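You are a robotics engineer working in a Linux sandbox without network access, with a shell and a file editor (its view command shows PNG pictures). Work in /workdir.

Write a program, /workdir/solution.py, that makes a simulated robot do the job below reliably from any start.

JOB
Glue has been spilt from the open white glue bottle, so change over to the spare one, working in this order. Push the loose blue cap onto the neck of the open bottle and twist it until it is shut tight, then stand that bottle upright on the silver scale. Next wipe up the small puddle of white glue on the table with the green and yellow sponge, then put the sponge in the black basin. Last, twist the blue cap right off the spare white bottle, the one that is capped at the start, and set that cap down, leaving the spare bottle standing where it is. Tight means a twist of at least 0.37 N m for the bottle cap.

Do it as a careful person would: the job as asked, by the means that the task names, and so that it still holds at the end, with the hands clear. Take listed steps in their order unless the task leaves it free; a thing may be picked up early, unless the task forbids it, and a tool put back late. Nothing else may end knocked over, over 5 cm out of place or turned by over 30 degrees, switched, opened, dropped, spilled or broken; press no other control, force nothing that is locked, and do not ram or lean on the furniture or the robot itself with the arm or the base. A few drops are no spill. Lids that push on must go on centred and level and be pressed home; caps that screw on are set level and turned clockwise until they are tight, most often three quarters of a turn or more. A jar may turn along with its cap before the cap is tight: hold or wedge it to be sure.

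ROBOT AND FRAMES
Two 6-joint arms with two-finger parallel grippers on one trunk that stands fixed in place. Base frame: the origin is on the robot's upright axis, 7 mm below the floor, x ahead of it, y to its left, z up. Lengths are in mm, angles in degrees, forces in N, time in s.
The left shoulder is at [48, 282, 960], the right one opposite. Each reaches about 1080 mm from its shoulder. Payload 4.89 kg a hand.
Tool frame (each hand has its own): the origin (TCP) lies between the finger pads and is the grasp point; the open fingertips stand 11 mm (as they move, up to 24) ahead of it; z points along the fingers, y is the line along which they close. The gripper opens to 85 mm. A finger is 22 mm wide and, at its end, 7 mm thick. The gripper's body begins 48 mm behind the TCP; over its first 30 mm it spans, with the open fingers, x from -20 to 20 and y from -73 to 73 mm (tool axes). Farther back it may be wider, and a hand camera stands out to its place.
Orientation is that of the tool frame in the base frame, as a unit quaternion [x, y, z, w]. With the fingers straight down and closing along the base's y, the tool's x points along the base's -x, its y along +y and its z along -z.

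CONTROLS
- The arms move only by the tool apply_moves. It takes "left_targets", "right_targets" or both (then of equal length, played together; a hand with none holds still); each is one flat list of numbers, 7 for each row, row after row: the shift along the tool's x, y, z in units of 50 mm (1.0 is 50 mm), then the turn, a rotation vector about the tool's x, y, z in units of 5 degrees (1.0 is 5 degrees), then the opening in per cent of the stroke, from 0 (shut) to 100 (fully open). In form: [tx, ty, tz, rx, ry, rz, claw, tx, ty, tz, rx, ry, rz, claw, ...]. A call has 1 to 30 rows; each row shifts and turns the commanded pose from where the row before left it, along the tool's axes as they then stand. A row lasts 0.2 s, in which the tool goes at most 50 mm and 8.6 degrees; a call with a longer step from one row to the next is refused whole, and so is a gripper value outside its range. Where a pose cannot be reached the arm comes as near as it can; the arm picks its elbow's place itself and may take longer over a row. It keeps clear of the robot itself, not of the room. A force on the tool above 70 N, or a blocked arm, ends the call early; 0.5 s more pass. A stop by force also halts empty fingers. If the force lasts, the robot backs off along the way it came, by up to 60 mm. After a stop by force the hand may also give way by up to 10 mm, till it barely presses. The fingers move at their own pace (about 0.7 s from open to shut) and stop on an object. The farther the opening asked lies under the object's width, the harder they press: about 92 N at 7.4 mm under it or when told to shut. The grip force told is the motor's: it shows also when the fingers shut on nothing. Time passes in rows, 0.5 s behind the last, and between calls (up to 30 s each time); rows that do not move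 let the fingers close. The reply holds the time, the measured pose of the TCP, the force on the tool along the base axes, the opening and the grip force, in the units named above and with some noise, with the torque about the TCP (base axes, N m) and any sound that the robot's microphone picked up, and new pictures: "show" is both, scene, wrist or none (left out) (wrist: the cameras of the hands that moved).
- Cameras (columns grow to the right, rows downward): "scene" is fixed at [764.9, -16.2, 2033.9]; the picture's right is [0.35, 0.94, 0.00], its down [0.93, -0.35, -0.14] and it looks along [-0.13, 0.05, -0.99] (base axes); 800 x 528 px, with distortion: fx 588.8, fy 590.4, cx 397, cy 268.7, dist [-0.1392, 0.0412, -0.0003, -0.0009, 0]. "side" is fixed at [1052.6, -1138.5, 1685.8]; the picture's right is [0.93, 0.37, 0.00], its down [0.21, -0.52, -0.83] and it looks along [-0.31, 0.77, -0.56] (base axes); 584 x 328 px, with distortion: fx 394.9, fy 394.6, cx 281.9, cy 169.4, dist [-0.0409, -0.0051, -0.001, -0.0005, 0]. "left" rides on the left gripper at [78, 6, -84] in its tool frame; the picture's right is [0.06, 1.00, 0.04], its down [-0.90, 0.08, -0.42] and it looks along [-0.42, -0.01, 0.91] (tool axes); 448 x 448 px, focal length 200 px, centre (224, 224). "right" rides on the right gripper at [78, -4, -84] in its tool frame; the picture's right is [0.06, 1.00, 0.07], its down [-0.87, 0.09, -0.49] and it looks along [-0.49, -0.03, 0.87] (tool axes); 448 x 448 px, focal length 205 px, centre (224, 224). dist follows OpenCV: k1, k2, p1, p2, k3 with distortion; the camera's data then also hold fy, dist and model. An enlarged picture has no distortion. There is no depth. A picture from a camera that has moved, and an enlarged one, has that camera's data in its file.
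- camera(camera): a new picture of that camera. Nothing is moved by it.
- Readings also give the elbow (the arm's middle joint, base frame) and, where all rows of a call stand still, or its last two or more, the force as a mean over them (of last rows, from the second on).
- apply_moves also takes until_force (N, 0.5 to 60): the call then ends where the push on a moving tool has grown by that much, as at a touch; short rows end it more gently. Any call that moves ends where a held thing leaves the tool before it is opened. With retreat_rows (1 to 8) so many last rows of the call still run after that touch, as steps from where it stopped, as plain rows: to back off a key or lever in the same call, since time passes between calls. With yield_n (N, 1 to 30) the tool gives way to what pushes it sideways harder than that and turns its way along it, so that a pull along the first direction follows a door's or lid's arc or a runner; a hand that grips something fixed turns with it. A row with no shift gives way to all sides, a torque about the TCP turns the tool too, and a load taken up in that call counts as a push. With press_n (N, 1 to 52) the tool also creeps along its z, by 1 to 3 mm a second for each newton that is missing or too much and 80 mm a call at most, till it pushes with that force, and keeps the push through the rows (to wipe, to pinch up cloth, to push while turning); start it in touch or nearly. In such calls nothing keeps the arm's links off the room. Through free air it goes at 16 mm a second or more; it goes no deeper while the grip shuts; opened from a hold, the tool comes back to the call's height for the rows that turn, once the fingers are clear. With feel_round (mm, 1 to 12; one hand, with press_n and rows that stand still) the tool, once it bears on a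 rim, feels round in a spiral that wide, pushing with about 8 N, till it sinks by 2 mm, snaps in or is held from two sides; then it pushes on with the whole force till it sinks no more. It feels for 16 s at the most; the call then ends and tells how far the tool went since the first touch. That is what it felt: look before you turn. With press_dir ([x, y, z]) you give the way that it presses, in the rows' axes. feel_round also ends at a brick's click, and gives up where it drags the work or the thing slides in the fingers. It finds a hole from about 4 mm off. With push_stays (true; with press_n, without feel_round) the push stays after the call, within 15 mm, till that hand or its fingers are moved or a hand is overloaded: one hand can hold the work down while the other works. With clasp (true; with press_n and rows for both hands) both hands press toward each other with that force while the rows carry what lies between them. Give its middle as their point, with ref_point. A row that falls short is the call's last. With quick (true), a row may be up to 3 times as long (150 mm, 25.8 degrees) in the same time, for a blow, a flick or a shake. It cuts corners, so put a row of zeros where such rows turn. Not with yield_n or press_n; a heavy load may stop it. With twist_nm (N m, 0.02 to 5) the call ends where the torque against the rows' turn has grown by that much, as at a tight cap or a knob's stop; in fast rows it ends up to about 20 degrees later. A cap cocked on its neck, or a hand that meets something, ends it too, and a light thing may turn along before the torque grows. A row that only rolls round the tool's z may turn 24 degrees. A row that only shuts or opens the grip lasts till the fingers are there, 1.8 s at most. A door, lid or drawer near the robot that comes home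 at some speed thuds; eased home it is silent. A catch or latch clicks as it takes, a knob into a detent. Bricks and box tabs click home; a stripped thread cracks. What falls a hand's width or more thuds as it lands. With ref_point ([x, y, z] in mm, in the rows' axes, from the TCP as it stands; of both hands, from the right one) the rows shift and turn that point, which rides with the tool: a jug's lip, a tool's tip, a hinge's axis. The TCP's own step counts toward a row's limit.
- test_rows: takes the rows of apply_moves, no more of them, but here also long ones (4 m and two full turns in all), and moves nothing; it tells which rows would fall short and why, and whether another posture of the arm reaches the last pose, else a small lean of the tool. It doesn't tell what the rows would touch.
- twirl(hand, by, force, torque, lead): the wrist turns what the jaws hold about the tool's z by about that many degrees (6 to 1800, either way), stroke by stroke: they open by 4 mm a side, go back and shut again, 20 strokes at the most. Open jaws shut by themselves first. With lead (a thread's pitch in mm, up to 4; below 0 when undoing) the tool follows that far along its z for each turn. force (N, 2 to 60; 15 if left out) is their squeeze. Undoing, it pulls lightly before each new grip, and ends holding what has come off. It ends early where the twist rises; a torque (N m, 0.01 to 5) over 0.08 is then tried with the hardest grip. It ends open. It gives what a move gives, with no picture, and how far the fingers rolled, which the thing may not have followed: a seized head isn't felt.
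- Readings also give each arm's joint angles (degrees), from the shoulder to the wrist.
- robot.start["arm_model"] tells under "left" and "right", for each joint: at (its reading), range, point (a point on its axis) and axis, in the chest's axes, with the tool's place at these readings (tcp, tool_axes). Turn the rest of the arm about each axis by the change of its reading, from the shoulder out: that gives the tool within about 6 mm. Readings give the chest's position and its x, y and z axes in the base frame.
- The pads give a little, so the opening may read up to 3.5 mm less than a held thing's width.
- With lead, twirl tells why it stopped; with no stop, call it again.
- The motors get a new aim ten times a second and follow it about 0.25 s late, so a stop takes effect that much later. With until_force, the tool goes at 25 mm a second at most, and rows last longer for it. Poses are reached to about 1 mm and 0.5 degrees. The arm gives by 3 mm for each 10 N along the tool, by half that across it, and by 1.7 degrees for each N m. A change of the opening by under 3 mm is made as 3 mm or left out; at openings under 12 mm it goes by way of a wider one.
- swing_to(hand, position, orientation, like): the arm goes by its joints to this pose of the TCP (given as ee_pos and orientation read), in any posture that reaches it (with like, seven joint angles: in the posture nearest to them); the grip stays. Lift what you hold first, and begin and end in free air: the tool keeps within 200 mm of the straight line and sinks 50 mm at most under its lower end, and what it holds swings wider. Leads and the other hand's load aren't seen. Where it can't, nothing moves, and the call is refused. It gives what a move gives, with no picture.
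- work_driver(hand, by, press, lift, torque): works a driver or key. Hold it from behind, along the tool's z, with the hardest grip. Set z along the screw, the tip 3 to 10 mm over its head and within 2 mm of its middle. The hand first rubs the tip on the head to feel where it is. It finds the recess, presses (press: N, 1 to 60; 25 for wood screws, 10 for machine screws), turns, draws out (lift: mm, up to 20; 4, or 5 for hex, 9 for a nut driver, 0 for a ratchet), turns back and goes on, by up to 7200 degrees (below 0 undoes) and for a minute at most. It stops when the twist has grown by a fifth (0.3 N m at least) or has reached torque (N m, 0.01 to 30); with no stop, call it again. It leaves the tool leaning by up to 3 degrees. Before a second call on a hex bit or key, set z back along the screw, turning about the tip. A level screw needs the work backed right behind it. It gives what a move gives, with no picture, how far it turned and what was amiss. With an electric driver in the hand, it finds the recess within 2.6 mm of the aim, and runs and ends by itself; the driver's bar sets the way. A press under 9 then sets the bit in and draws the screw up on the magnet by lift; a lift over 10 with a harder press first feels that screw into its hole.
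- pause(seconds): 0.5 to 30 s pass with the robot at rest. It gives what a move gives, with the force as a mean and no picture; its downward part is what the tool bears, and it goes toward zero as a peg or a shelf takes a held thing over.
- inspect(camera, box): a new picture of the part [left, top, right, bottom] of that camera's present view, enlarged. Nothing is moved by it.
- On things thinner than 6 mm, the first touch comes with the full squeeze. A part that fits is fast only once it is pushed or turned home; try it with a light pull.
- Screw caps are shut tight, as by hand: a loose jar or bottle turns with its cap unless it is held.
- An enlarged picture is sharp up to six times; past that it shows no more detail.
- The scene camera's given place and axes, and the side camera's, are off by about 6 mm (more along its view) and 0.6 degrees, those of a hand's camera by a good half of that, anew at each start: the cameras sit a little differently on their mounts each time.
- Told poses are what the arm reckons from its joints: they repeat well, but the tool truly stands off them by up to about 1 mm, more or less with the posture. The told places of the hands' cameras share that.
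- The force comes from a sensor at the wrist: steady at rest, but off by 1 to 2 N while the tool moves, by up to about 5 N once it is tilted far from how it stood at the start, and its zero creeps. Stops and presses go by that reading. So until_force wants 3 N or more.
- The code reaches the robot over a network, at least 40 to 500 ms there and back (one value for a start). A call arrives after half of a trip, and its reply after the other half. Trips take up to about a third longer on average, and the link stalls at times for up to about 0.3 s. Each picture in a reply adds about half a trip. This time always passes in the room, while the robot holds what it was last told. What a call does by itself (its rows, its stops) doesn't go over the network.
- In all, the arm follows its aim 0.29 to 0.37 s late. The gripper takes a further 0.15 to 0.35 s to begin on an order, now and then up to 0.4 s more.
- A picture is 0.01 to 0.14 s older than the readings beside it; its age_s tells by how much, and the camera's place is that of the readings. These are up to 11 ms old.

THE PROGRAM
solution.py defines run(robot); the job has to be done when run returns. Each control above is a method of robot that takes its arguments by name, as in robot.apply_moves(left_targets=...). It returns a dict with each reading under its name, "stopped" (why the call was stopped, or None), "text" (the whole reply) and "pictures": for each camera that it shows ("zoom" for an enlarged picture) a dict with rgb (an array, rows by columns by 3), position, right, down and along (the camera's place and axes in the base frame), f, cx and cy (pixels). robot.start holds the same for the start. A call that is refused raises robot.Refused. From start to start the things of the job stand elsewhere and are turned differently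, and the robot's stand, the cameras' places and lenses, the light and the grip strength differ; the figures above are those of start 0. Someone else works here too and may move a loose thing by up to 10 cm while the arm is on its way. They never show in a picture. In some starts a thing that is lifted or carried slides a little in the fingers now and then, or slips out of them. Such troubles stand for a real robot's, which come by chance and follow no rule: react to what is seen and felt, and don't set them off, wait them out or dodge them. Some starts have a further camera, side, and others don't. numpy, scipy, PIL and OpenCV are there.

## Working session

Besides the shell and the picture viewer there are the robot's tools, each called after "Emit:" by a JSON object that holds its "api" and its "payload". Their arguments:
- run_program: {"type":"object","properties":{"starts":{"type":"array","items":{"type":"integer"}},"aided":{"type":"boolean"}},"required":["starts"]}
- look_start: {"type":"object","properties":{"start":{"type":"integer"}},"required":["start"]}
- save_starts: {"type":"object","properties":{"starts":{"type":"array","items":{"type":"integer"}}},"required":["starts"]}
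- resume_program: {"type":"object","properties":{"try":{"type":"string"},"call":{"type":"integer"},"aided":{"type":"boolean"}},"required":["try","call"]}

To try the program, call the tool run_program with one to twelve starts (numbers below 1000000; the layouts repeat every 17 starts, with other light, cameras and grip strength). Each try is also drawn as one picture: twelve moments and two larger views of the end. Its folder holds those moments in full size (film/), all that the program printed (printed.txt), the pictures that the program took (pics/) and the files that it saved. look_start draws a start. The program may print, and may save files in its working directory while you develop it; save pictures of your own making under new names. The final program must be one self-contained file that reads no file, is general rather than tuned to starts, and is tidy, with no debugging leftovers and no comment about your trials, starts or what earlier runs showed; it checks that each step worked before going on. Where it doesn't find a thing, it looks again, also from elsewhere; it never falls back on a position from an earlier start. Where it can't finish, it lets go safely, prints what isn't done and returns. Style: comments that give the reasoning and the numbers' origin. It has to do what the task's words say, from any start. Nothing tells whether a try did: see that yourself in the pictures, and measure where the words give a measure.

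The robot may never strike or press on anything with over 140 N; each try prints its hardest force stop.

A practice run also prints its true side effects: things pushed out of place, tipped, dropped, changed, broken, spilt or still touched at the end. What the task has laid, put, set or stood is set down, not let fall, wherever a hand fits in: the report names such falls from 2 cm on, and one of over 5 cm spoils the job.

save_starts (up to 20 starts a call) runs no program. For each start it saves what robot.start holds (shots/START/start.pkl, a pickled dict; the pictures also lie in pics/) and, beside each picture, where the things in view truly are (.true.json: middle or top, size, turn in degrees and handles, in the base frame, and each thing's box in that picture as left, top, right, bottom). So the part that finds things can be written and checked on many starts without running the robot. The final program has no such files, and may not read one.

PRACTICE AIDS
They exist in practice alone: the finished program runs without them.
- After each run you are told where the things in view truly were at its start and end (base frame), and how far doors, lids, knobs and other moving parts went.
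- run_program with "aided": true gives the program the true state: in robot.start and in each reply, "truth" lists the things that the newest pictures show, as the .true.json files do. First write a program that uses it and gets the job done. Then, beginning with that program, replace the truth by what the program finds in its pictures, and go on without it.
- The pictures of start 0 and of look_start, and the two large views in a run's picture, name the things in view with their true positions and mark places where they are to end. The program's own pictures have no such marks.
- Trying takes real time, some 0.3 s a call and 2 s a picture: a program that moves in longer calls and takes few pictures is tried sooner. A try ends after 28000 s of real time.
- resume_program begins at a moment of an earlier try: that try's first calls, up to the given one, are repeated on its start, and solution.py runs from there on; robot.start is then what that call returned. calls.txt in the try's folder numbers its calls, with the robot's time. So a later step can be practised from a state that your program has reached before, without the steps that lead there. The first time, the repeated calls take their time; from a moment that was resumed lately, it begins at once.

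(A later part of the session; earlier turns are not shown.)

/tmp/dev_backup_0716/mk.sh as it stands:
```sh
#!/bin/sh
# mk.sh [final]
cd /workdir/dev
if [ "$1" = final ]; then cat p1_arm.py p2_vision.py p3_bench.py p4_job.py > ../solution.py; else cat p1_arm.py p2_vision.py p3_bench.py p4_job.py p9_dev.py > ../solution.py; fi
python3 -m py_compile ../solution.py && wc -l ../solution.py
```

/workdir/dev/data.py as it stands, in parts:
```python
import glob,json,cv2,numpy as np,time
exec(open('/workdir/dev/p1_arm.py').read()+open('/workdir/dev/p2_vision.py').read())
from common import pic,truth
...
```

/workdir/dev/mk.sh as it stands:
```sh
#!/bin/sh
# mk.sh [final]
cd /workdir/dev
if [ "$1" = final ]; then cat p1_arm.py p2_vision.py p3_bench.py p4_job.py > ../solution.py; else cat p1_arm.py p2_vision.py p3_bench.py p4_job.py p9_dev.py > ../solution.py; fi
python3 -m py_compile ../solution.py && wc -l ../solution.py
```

```bash
cd /workdir && sed -n 1093,1420p solution.py
```

```text
        self.true_up(right, spare, cap, 0.6)


# ---------------------------------------------------------------------------------------------
# The job

TIGHT = 0.45                          # the 0.37 N m asked for, plus the wrist sensor's noise
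FIRM = 0.85                           # the twist aimed for, if the grip can give it
LEAD = 4.0                            # the thread's rise in one turn
TRIES = 6                             # for each step, with a fresh look between


class Job:
    def __init__(self, robot):
        self.bench = Bench(robot)
        self.left, self.right = self.bench.arms
        self.dropped = set()                      # what fell and has not been set down since
        self.unwiped = None                       # a view of the puddle before any wiping
        self.cap_in_doubt = False                 # whether it may lie hollow side up

    # Taking hold and letting go

    def wide(self, name):
        """An opening that passes a thing with 10 mm to spare on each side."""
        return min(STROKE, (SPONGE_W if name == "sponge" else CAP_GRIP) * self.bench.size + 20)

    def grips(self, arm, name, height, width, lean):
        """Poses in which the fingers reach down to this height of a thing, the best first."""
        place = self.bench.places[name]
        z = self.bench.ground(place) + height
        if name != "sponge":
            return [pinch(place, z, yaw, lean, width) for yaw in arm.yaws(place)]
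        # Foam forgives a grip that is a little askew or off its middle.
        ways = sorted(place[2] + [-180, 0, 180], key=lambda way: abs(way - arm.outward(place)))
        options = sorted(itertools.product((0, -10, 10, -20, 20), (0, -8, 8, -16, 16)),
                         key=np.linalg.norm)
        return [pinch(place[:2] + along * heading(place[2]), z, way + skew, lean, width)
                for along, skew in options for way in ways[:2]]

    def approach(self, arm, name, height, width):
        """Come down around a thing with open fingers, looking again on the way."""
        bench, gap = self.bench, self.wide(name)
        xy = bench.places[name]
        bench.travel(arm, arm.within_reach(pose(xy, bench.overhead + 10, arm.outward(xy))))
        if name == "cap":
            self.topple_cap(arm)
        bench.measure(arm, name, 30)
        choices = (self.grips(arm, name, height, width, lean) for lean in (0, 15, -15, 30, -30))
        goal = first(bench.plan_descent(arm, grips, gap, [name]) for grips in choices)
        if goal is None:
            raise Trouble(f"there is no room to grip the {name}")
        arm.grip(gap)
        bench.travel(arm, shifted(goal, UP * 45), [name])
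        goal[:2] += bench.measure(arm, name, 10)
        arm.go(shifted(goal, UP * 25))
        if arm.touch_down(goal[2], force=6, speed=25):
            raise Trouble(f"the fingers met something on their way around the {name}")
        bench.measure(arm, name, 12 if name == "sponge" else 4)

    def grip_cap(self, arm, name):
        """Shut the fingers on a cap, with the hardest grip: in a softer one it can tip."""
        arm.grip(0)
        if abs(arm.gap - CAP_GRIP * self.bench.size) > 3:
            raise Trouble(f"the fingers missed the {name}")

    def cap_level(self, top):
        """The TCP's height at which the fingertips end 3 mm above the rim of a cap."""
        size = self.bench.size
        return top - CAP_H * size + 3 + tip_lead(CAP_GRIP * size)

    def holds(self, arm):
        """Whether the hand still has its load.

        Fingers that lose a hard thing close further; those that lose a soft one go slack.
        """
        if arm.load and arm.reading("finger_force") < 2:
            arm.wait(6)                           # slack fingers may still be closing
        if arm.load and (arm.gap < arm.load.width - 5 or arm.reading("finger_force") < 2):
            self.dropped.add(arm.load.name)
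            self.bench.places[arm.load.name] = arm.foot[:2]
            arm.load = None
        return arm.load is not None

    def check_load(self, arm):
        name = arm.load.name
        if not self.holds(arm):
            raise Trouble(f"the {name} slipped out of the fingers")

    def lift(self, arm, name, foot, mm):
        """Raise a gripped thing, given the point that it stands on."""
        lean = 5 * round(arm.pose[4] / 5)
        foot = (foot - arm.pose[:3]) @ arm.axes * [1, 0, 1]       # the fingers have centred it
        balls = np.array(BALLS[name]) * self.bench.size
        balls[:, :3] = foot + balls[:, :3] @ axes(pose([0, 0], 0, 0, lean))
        arm.load = Load(name, arm.gap, lean, foot, balls)
        arm.rise(mm, speed=60)
        self.check_load(arm)

    def carry(self, arm, xy, yaw):
        """Bring the load, no higher than it has to go, to just above a place."""
        self.bench.travel(arm, arm.over(xy, self.bench.ground(xy) + 18, yaw), low=True)
        self.check_load(arm)

    def set_down(self, arm):
        """Lower the load until it rests, then let go and rise clear of it."""
        load, bench, (x, y, z) = arm.load, self.bench, arm.foot
        # It may have slid up by the length of the pads, about 40 mm.
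        if not arm.touch_down(arm.pose[2] - z + bench.ground(arm.foot) - 40):
            raise Trouble(f"nothing took the {load.name}'s weight")
        bench.places[load.name] = np.array([x, y, arm.pose[3]] if load.name == "sponge" else [x, y])
        arm.load = None
        self.dropped.discard(load.name)
        arm.grip(self.wide(load.name))
        arm.rise(50)

    def let_go(self, arm):
        bench = self.bench
        if arm.load:
            try:                                  # the trouble may be that something was moved
                bench.survey(*set(BOTTLES) - {arm.load.name})
            finally:
                self.put_aside(arm)
        elif arm.flipped:
            self.release_bottle(arm)
        elif bench.table and arm.pose[2] < bench.overhead - 10:
            arm.grip(max(arm.opening, arm.gap + 20 * (arm.reading("finger_force") > 2)))
            arm.rise(40)
        bench.park(arm)
        arm.grip(STROKE)

    def recover(self):
        """Set down what is carried, let go of what is held, and draw the hands back."""
        # A hand on a cap lets go before the one on the bottle, which then makes way for a load.
        for arm in sorted(self.bench.arms, key=lambda arm: (self.holds(arm), arm.flipped)):
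            try:
                self.let_go(arm)
            except (Trouble, self.bench.robot.Refused) as trouble:
                print(f"Letting go: {trouble}")

    def put_aside(self, arm):
        """Set the load down on the nearest free spot."""
        name = arm.load.name
        radius = {"cap": CAP_R, "sponge": SPONGE_L / 2}.get(name, BODY_R)
        goal = self.bench.plan_landing(arm, arm.foot, radius, self.wide(name))
        self.bench.travel(arm, shifted(goal, UP * 18), low=True)
        self.check_load(arm)
        self.set_down(arm)

    def take(self, arm, name):
        """Grip a thing from above and lift it; a bottle by its cap, or by its bare neck."""
        bench, size = self.bench, self.bench.size
        if name == "sponge":                      # half way up its sides, well above the glue
            self.approach(arm, name, 0.4 * SPONGE_H * size, 0.65 * SPONGE_W * size)
            arm.grip(0.65 * SPONGE_W * size)
        else:                                     # down to 3 mm above a cap's rim
            rim = 0 if name == "cap" else (CAPPED_H - CAP_H) * size
            self.approach(arm, name, rim + 3, CAP_GRIP * size)
            empty = arm.weigh()
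            if bench.capped.get(name, True):
                self.grip_cap(arm, name)
            else:
                arm.grip(2 * NECK_R * size - 8)
        xy = bench.places[name][:2]
        # The squeezed sponge bulges by about 3 mm.
        self.lift(arm, name, np.r_[xy, bench.ground(xy) - 3 * (name == "sponge")], 20)
        if name in BOTTLES and arm.weigh() > empty - 1:           # it weighs some 3 to 4 N
            arm.load = None
            raise Trouble(f"the {name} did not come up with the hand")

    def pick(self, arm, name):
        """Get a thing into an upright hand; from a tight spot it is first moved into the open."""
        self.take(arm, name)
        if arm.load.lean:
            self.put_aside(arm)
            self.take(arm, name)
        if arm.load.lean:
            raise Trouble(f"there is no room for a straight grip on the {name}")

    def topple_cap(self, arm):
        """If the loose cap stands on its edge, nudge it over toward the barer side."""
        bench, near = self.bench, self.bench.places["cap"]
        ground = bench.ground(near)
        view = bench.look(arm, [*near, ground + CAP_R], (60, 60, CAP_R))
        place = find_cap_on_edge(view, ground, bench.size)
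        if place is None:
            return
        self.dropped.add("cap")
        spots = bench.free_spots(place, CAP_R, ["cap"])

        def crowding(way):
            return min((apart(spot, place[:2] + 45 * heading(way)) for spot in spots), default=0)

        # Pushed 8 mm under its top it tips before it slides, and falls within some 20 mm.
        z = ground + 2 * CAP_R * bench.size - 8 + tip_lead(0)
        square = arm.outward(place) + (place[2] - arm.outward(place)) % 90
        for way in sorted((place[2], place[2] + 180), key=crowding):
            for yaw in (square, square - 90):
                path = [pose(place[:2] + mm * heading(way), z, yaw) for mm in (-28, 12)]
                if bench.clearance(arm, path, ["cap"], 0) > TIGHT_ROOM:
                    arm.grip(0)
                    bench.travel(arm, path[0], ["cap"])
                    arm.follow(path[1:], 25, until_force=8)
                    raise Trouble("the cap stood on its edge")
        raise Trouble("the cap stands on its edge with no room to tip it over")

    def right_cap(self, arm):
        """Feel whether the loose cap lies hollow side up, and if so turn it over."""
        bench, size = self.bench, self.bench.size
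        self.pick(arm, "cap")
        xy, stages = self.plan_turn_over(arm)
        self.carry(arm, xy, stages[0][0][3])
        self.set_down(arm)
        bench.measure(arm, "cap", 4)
        top = bench.table + CAP_H * size
        if bench.feel(arm, bench.places["cap"], top, arm.pose[3]) > top - 7:
            return
        arm.grip(CAP_GRIP * size + 10)            # so near, the fingers keep it from rolling off
        bench.travel(arm, stages[0][0], ["cap"])
        for above, grip, turned in stages:
            arm.go(above, grip, speed=60)
            self.grip_cap(arm, "cap")
            arm.go(above, turned, speed=60)
            arm.touch_down(turned[2] - 35)
            arm.grip(CAP_GRIP * size + 10)
        arm.rise(30)
        bench.park(arm)

    def plan_turn_over(self, arm):
        """A spot with room for two quarter turns of the cap, which stands on its edge between.

        Each stage is a pose above the grip, the grip, and the first pose tipped by 90 degrees.
        """
        bench, gap = self.bench, CAP_GRIP * self.bench.size
        lying, on_edge = bench.table + CAP_H * bench.size / 2, bench.table + gap / 2
        leans = 35, -55                           # the camera allows less lean than the other side
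        for xy in bench.free_spots(arm.foot, 35)[::3]:
            for yaw in arm.yaws(xy):
                stages = []
                for lean, z in zip(leans, (lying, on_edge)):
                    # Each grip is the one that the cap needs at the end at which it lies flat.
                    flat = pinch(xy, bench.table + 3, yaw, lean, gap)
                    middle = (np.r_[xy, lying] - flat[:3]) @ axes(flat)
                    stages.append([placing(middle, xy, on_edge + 14, yaw, leans[0]),
                                   placing(middle, xy, z, yaw, leans[0]),
                                   placing(middle, xy, on_edge + 14, yaw, leans[1])])
                sweep = [stages[0][1], flat, shifted(flat, UP * 40)]
                if bench.clearance(arm, sweep, gap=self.wide("cap")) > ROOM / 2:
                    return xy, stages
        raise Trouble("there is no room to turn the cap over")

    # One hand holds a bottle while the other turns its cap

    def can_work(self, turner, name, xy):
        """Whether this hand could lift the cap off a bottle there, while the other holds it."""
        bench = self.bench
        lifted = self.cap_level(bench.ground(xy) + CAPPED_H * bench.size) + 25
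        return (turner.reaches(xy, lifted)
                and bench.plan_hold(bench.other(turner), name, xy) is not None)

    def hold_bottle(self, turner, name, direction):
        """Grip a bottle's body with the other hand, guided by the camera of the one above it."""
        bench, holder = self.bench, self.bench.other(turner)
        above = turner.within_reach(pose(bench.places[name], bench.overhead + 15))
        bench.travel(turner, turner.wound(above, direction))
        if turner.load:
            self.check_load(turner)
        bench.measure(turner, name, 30)
        goal = bench.plan_hold(holder, name, bench.places[name])
        if goal is None:
            raise Trouble(f"there is no room to hold the {name}")
        holder.grip(STROKE)
        bench.travel(holder, backed_off(goal, 110))
        # The open fingers pass the bottle by only 4 mm a side, so the aim is checked on the way.
        for back in (55, 3):
            bench.measure(turner, name, 6)
            goal[:2] = bench.places[name]
            holder.go(backed_off(goal, back), speed=80)
        bench.measure(turner, name, 8)
        # 25 N on the body resist about twice the twist needed, and don't crush it. How far
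        # under its width that takes depends on the grip's strength.
        width = 2 * BODY_R * bench.size
        for under in (8, 11.2, 14.4):
            holder.grip(width - under)
            if holder.reading("finger_force") > 25:
                break
        if holder.reading("finger_force") < 8:
            raise Trouble(f"the {holder.side} hand has no hold on the {name}")
        bench.measure(turner, name, 10)

    def hold_harder(self, holder):
        """For a bottle that turns along with its cap: 3 mm add some 25 N."""
        if holder.reading("finger_force") < 60:
            holder.grip(holder.opening - 3.2)

    def release_bottle(self, holder):
        holder.grip(STROKE)
        if holder.pose[2] < self.bench.overhead - 10:
            nearest = min(apart(holder.pose, self.bench.places[name]) for name in BOTTLES)
            holder.go(backed_off(holder.pose, max(110 - nearest, 0)), speed=100)
        self.bench.park(holder)

    def sight_cap(self, arm):
        """See how the cap sits in the hand: the jaws centre it one way only, and it may slide."""
        bench, foot, size = self.bench, arm.foot, self.bench.size
        view = bench.look(arm, foot, (40, 40, 20))
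        # The pads beside it catch some of its colour, so it takes a deeper blue to part them.
        found = first(find_blue(view, foot, 25, foot[2], foot[2] + CAP_H * size, CAP_R * size,
                                slack=0.2, hue=hue) for hue in (0.17, 0.21, 0.25, 0.13))
        if not found:
            raise Trouble("the cap does not sit straight in the fingers")
        # How large it looks tells how far along the line of sight it is.
        x, y, radius = found[0]
        foot = view.origin + ([x, y, foot[2]] - view.origin) * CAP_R * size / radius
        arm.load = arm.load._replace(foot=(foot - arm.pose[:3]) @ arm.axes * [1, 0, 1])

    def seat_cap(self, arm, name):
        """Push the carried cap over the neck until it rests on the thread."""
        bench, size, xy = self.bench, self.bench.size, self.bench.places[name]
        rim = bench.ground(xy) + RIM_H * size
        self.check_load(arm)
        self.sight_cap(arm)
        slid = arm.pose[2] - self.cap_level(arm.foot[2] + CAP_H * size)
        if slid < -10:                            # the fingertips would land on the collar
            raise Trouble("the cap has slid too far into the fingers")
        arm.go(arm.over(xy, rim + 15, arm.pose[3]), speed=100)
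        self.check_load(arm)
        # A cap that goes over the neck sinks 10 mm below the rim; one that rides on it doesn't.
        touched = arm.touch_down(arm.pose[2] - 35, force=5)
```

```bash
cd /workdir && sed -n 1421,1700p solution.py
```

```text
        for push in (12, 25, 45):
            if arm.foot[2] > rim - 5.5 * size:
                arm.wait(3, press_n=push, feel_round=5)
        if not touched or arm.foot[2] > rim - 5.5 * size:
            self.cap_in_doubt = True
            arm.rise(40)
            raise Trouble("the cap would not go onto the neck")
        arm.load, bench.capped[name] = None, True
        del bench.places["cap"]
        self.dropped.discard("cap")
        if abs(slid) > 4 or apart(arm.pose, xy) > 4:              # it has to turn about its middle
            arm.grip(self.wide("cap"))
            arm.go(pose(xy, arm.pose[2] - slid, arm.pose[3]), speed=40)
            self.grip_cap(arm, "cap")

    def regrip(self, arm, direction):
        """Take a cap afresh with the wrist wound back."""
        arm.grip(arm.gap + 14)
        arm.screw(-direction * (arm.roll_room(-direction) - 5), 0, 20)
        self.grip_cap(arm, "cap")

    def wrench(self, arm, zero):
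        """Turn on degree by degree, reading the twist at rest; gives the most that it reached.

        A stiff cap drags at up to 0.5 N m over its last 15 degrees, so it is only surely home
        at a twist well above that, or when the fingers have slid on for twice as far.
        """
        most = 0.0
        for degree in range(1, 37):
            if arm.roll_room(1) < 2:
                self.regrip(arm, 1)
            arm.screw(1, LEAD, 1)
            most = max(most, arm.reading("moment")[2] - zero)
            if most > FIRM:
                break
            if degree % 9 == 0:
                self.hold_harder(self.bench.other(arm))
        return most

    def tighten(self, arm):
        """Screw a seated cap home."""
        zero, turned = arm.reading("moment")[2], 0.0
        for _ in range(20):
            # The twist climbs by 0.23 N m a degree at the end, and a stop takes a third of a
            # second. So slow down well before the three quarters of a turn that threads have.
            stroke, per_row = (230 - turned, 8) if turned < 200 else (45, 1.5)
            stroke, before = min(stroke, arm.roll_room(1) - 12), arm.pose[3]
            stopped = arm.screw(stroke, LEAD, per_row, press_n=8, twist_nm=0.3)
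            turned += before - arm.pose[3]
            if stopped or arm.reading("moment")[2] - zero > 0.25:
                if turned < 90:
                    raise Trouble("the cap jammed at the start of its thread")
                if self.wrench(arm, zero) > TIGHT:
                    return
            if arm.roll_room(1) < 25 or (not stopped and before - arm.pose[3] < stroke - 10):
                self.regrip(arm, 1)
        raise Trouble("the cap does not get tight")

    def unscrew(self, arm, name):
        """Twist a held bottle's cap off and lift it clear."""
        bench, size = self.bench, self.bench.size
        top = bench.ground(bench.places[name]) + CAPPED_H * size
        arm.grip(self.wide("cap"))
        arm.go(pose(bench.places[name], self.cap_level(top) + 25, arm.pose[3]))
        if arm.touch_down(self.cap_level(top), force=6, speed=25):
            raise Trouble("the fingers met something on their way around the cap")
        self.grip_cap(arm, "cap")
        hang = arm.pose[2] - top + CAP_H * size
        for _ in range(4):
            arm.screw(-20, LEAD, 2)
            arm.screw(-arm.roll_room(-1), LEAD, 8)
            # A cap that is still in its thread answers a light pull within a few mm.
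            low = arm.pose
            if not arm.follow([shifted(low, UP * 14)], 15, until_force=8):
                bench.capped[name] = False
                return self.lift(arm, "cap", arm.pose[:3] - UP * hang, 10)
            arm.go(low)
            self.hold_harder(bench.other(arm))
            self.regrip(arm, -1)
        raise Trouble(f"the cap does not come off the {name}")

    # The steps

    def shut_bottle(self):
        bench, arm, name = self.bench, self.left, "used bottle"
        bench.survey(name)
        if bench.capped[name]:
            # A cap that is on but not known to be tight may be cocked: it goes on afresh.
            self.take_cap_off(arm, name)
        bench.survey(name, "cap")
        self.cap_in_doubt |= "cap" in self.dropped
        if self.cap_in_doubt:
            self.right_cap(arm)
            self.cap_in_doubt = False
        if not self.can_work(arm, name, bench.places[name]):
            self.make_room(arm, name)
        self.right.swing(bench.level_rest(self.right), arm.FLIPPED)
        self.pick(arm, "cap")
        self.hold_bottle(arm, name, 1)
        self.seat_cap(arm, name)
        self.tighten(arm)
        arm.grip(self.wide("cap"))
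        arm.rise(50)
        bench.measure(arm, name, 8)               # the outline fits only a level cap that is home
        self.release_bottle(self.right)

    def make_room(self, arm, name):
        """Stand the open bottle where both hands can get at it."""
        bench, ahead = self.bench, (680, 100)     # here both arms are well short of full stretch
        spot = first(xy for xy in bench.free_spots(ahead, 55, [name])
                     if self.can_work(arm, name, xy))
        if spot is None:
            raise Trouble(f"there is no place where both hands reach the {name}")
        self.take(arm, name)
        self.carry(arm, spot, arm.pose[3])
        self.set_down(arm)

    def pan(self):
        """The middle of the scale's pan: the display takes up the first 38 mm of its length."""
        scale = self.bench.places["scale"]
        return scale[:2] + 19 * self.bench.size * heading(scale[2])

    def weigh_bottle(self):
        bench, arm, name = self.bench, self.left, "used bottle"
        bench.survey(name)
        if apart(bench.places[name], self.pan()) > 35 or name in self.dropped:
            self.take(arm, name)
            self.carry(arm, self.pan(), arm.pose[3])
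            if bench.has_moved("scale"):
                self.carry(arm, self.pan(), arm.pose[3])
            self.set_down(arm)
            bench.measure(arm, name, 10)          # its cap is seen at a standing bottle's height
            bench.survey(name)
        if apart(bench.places[name], self.pan()) > 35:            # its foot has to be on the pan
            raise Trouble(f"the {name} is not on the pan")

    def wipe(self, arm, middle, landings):
        """Sweep inward from each landing, so that no ridge of glue is pushed out, then rub."""
        bench = self.bench
        rub = 0.75 * landings[0]
        widest = rub + 30  # half the sponge's width farther out

        def track(yaw, aside, mm):
            xy = middle + (heading(yaw) * aside + heading(yaw + 90) * mm) * bench.size
            return arm.over(xy, bench.table, yaw)

        def room(line):
            return bench.clearance(arm, [track(*line, -widest), track(*line, widest)], ["puddle"])

        # Strokes along the table's edge (yaw 0) are preferred: they can't run over it. The
        # sponge is some 40 mm longer than the puddle is wide, so its line may pass a bit aside.
        for aside in (0, -8, 8, -16, 16):
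            line = max(((yaw, aside) for yaw in range(-120, 121, 10)),
                       key=lambda line: room(line) - abs(line[0]) / 30)
            if room(line) > TIGHT_ROOM:
                break
        else:
            raise Trouble("there is no room to wipe")

        def inward(*marks):
            return [([mm, 0], 20) for mm in marks]

        # Rubbing leaves a last bead at either end, which two more sweeps take in.
        strokes = inward(*landings) + [([0, rub, -rub, rub, -rub, 0], 45)] + inward(widest, -widest)
        for marks, speed in strokes:
            bench.travel(arm, shifted(track(*line, marks[0]), UP * 16), ["puddle"], low=True)
            self.check_load(arm)
            arm.go(shifted(track(*line, marks[0]), UP * 3), speed=40)
            arm.wait(6, press_n=8)
            level = arm.pose[2] - track(*line, 0)[2]
            if arm.pose[2] - tip_lead(arm.gap) < bench.table + 2:
                raise Trouble("the sponge has slid up between the fingers")
            path = [shifted(track(*line, mm), UP * level) for mm in marks[1:]]
            if arm.follow(path, speed, press_n=8):
                raise Trouble("the wiping was stopped")
            arm.rise(18)

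    def wipe_up(self):
        bench, arm = self.bench, self.right
        bench.survey("sponge")
        self.pick(arm, "sponge")
        # Held high, the sponge is out of the way of the other hand's slanting view.
        puddle, aside = bench.places["puddle"], shifted(arm.pose, UP * 130)
        bench.park(self.left)

        def view():
            bench.travel(arm, aside, low=True)
            self.check_load(arm)
            return bench.look(self.left, [*puddle, bench.table], (100, 100, 0))

        self.unwiped = self.unwiped or view()
        # The dry sponge lands beside the puddle. While its edges carry glue it may drip, so it
        # then lands close in, where the wide sweeps that follow pass right over any drop.
        self.wipe(arm, puddle, (60, -35, 35, -35, 75, -75))
        for _ in range(5):
            drops = find_glue(self.unwiped, view(), bench.table, puddle)
            if not drops:
                return
            self.wipe(arm, drops[0], (35, -35))
        print("In doubt: marks still showed on the table before the last wipe")

    def basin_offset(self):
        """A small step from the middle of the basin's floor, away from any pale litter on it."""
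        bench = self.bench
        basin = bench.places["basin"]
        floor = Plan(bench.scene, bench.ground(basin), basin - 110, basin + 110, 2.0)
        litter = floor.xy[(floor.rgb.min(2) > 0.4) & (floor.distance(basin) < 110 * bench.size)]
        return 12 * heading(bearing(basin - litter.mean(0))) if len(litter) else np.zeros(2)

    def sponge_is_stowed(self):
        bench = self.bench
        bench.survey("sponge", "basin")
        return apart(bench.places["sponge"], bench.places["basin"]) < (BASIN_R - 50) * bench.size

    def stow_sponge(self):
        bench, arm = self.bench, self.right
        if not arm.load:
            if self.sponge_is_stowed() and "sponge" not in self.dropped:
                return
            self.dropped.discard("sponge")        # against the basin's wall it can't be had again
            self.take(arm, "sponge")
        offset, basin = self.basin_offset(), bench.places["basin"]
        over_rim = bench.table + BASIN_H * bench.size + 30
        bench.travel(arm, arm.over(basin + offset, over_rim, arm.outward(basin)), low=True)
        bench.has_moved("basin")
        self.carry(arm, bench.places["basin"] + offset, arm.pose[3])
        self.set_down(arm)
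        if not self.sponge_is_stowed():
            raise Trouble("the sponge is not in the basin")

    def take_cap_off(self, arm, name):
        bench, holder = self.bench, self.bench.other(arm)
        holder.swing(bench.level_rest(holder), holder.FLIPPED)
        self.hold_bottle(arm, name, -1)
        self.unscrew(arm, name)
        self.release_bottle(holder)
        self.check_load(arm)
        self.put_aside(arm)
        if bench.sight(arm, "cap", 20) is None:   # it doesn't lie flat where it was let go
            self.dropped.add("cap")

    def open_spare(self):
        bench, name = self.bench, "spare bottle"
        bench.survey(name)
        if bench.capped[name]:
            arm = first(arm for arm in (self.right, self.left)
                        if self.can_work(arm, name, bench.places[name]))
            if arm is None:
                raise Trouble(f"the two hands can't both reach the {name}")
            self.take_cap_off(arm, name)
        bench.survey(*BOTTLES, "cap")
        if bench.capped[name]:
            raise Trouble(f"the {name} still has its cap on")
        if "cap" in self.dropped:
            arm = self.left if bench.places["cap"][1] > 0 else self.right
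            self.pick(arm, "cap")
            self.put_aside(arm)
            bench.survey("cap")


def run(robot):
    job = Job(robot)
    steps = [("find the things", job.bench.gauge),
             ("cap the open bottle", job.shut_bottle),
             ("stand it on the scale", job.weigh_bottle),
             ("wipe up the glue", job.wipe_up),
             ("put the sponge in the basin", job.stow_sponge),
             ("take the spare bottle's cap off and set it down", job.open_spare)]
    for number, (title, step) in enumerate(steps):
        for _ in range(TRIES):
            try:
                step()
                print(f"Done: {title}")
                break
            except (Trouble, robot.Refused) as trouble:
                print(f"Trying to {title}: {trouble}")
                job.recover()
        else:
            print("Not done: " + "; ".join(title for title, _ in steps[number:]))
            return
```

```bash
cd /workdir && python3 - <<'E'
s=open('dev/p4_job.py').read()
s=s.replace("        widest = rub + 30  # half the sponge's width farther out","        widest = rub + 30                         # half the sponge's width farther out")
open('dev/p4_job.py','w').write(s)
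s=open('dev/p2_vision.py').read()
open('dev/p2_vision.py','w').write(s[:-1] if s.endswith('\n\n') else s)
E
dev/mk.sh final; python3 - <<'E'
import re
s=open('/workdir/solution.py').read()
print('4 newlines:',len(re.findall(r'\n{4}',s)),'long:',[i for i,l in enumerate(s.split('\n')) if len(l)>100])
print([w for w in ('open(','imwrite','truth','_st[','pickle','json') if w in s])
E
grep -n -B4 -A1 "^# The bench" solution.py; cp solution.py dev/final_v3.py
```

```text
1699 ../solution.py
4 newlines: 0 long: []
[]
685-    return [spot.mean(0) for spot in sorted(spots, key=len, reverse=True) if len(spot) >= 8]
686-
687-
688-# ---------------------------------------------------------------------------------------------
689:# The bench: what stands where, and how the arms move among it
690-
```

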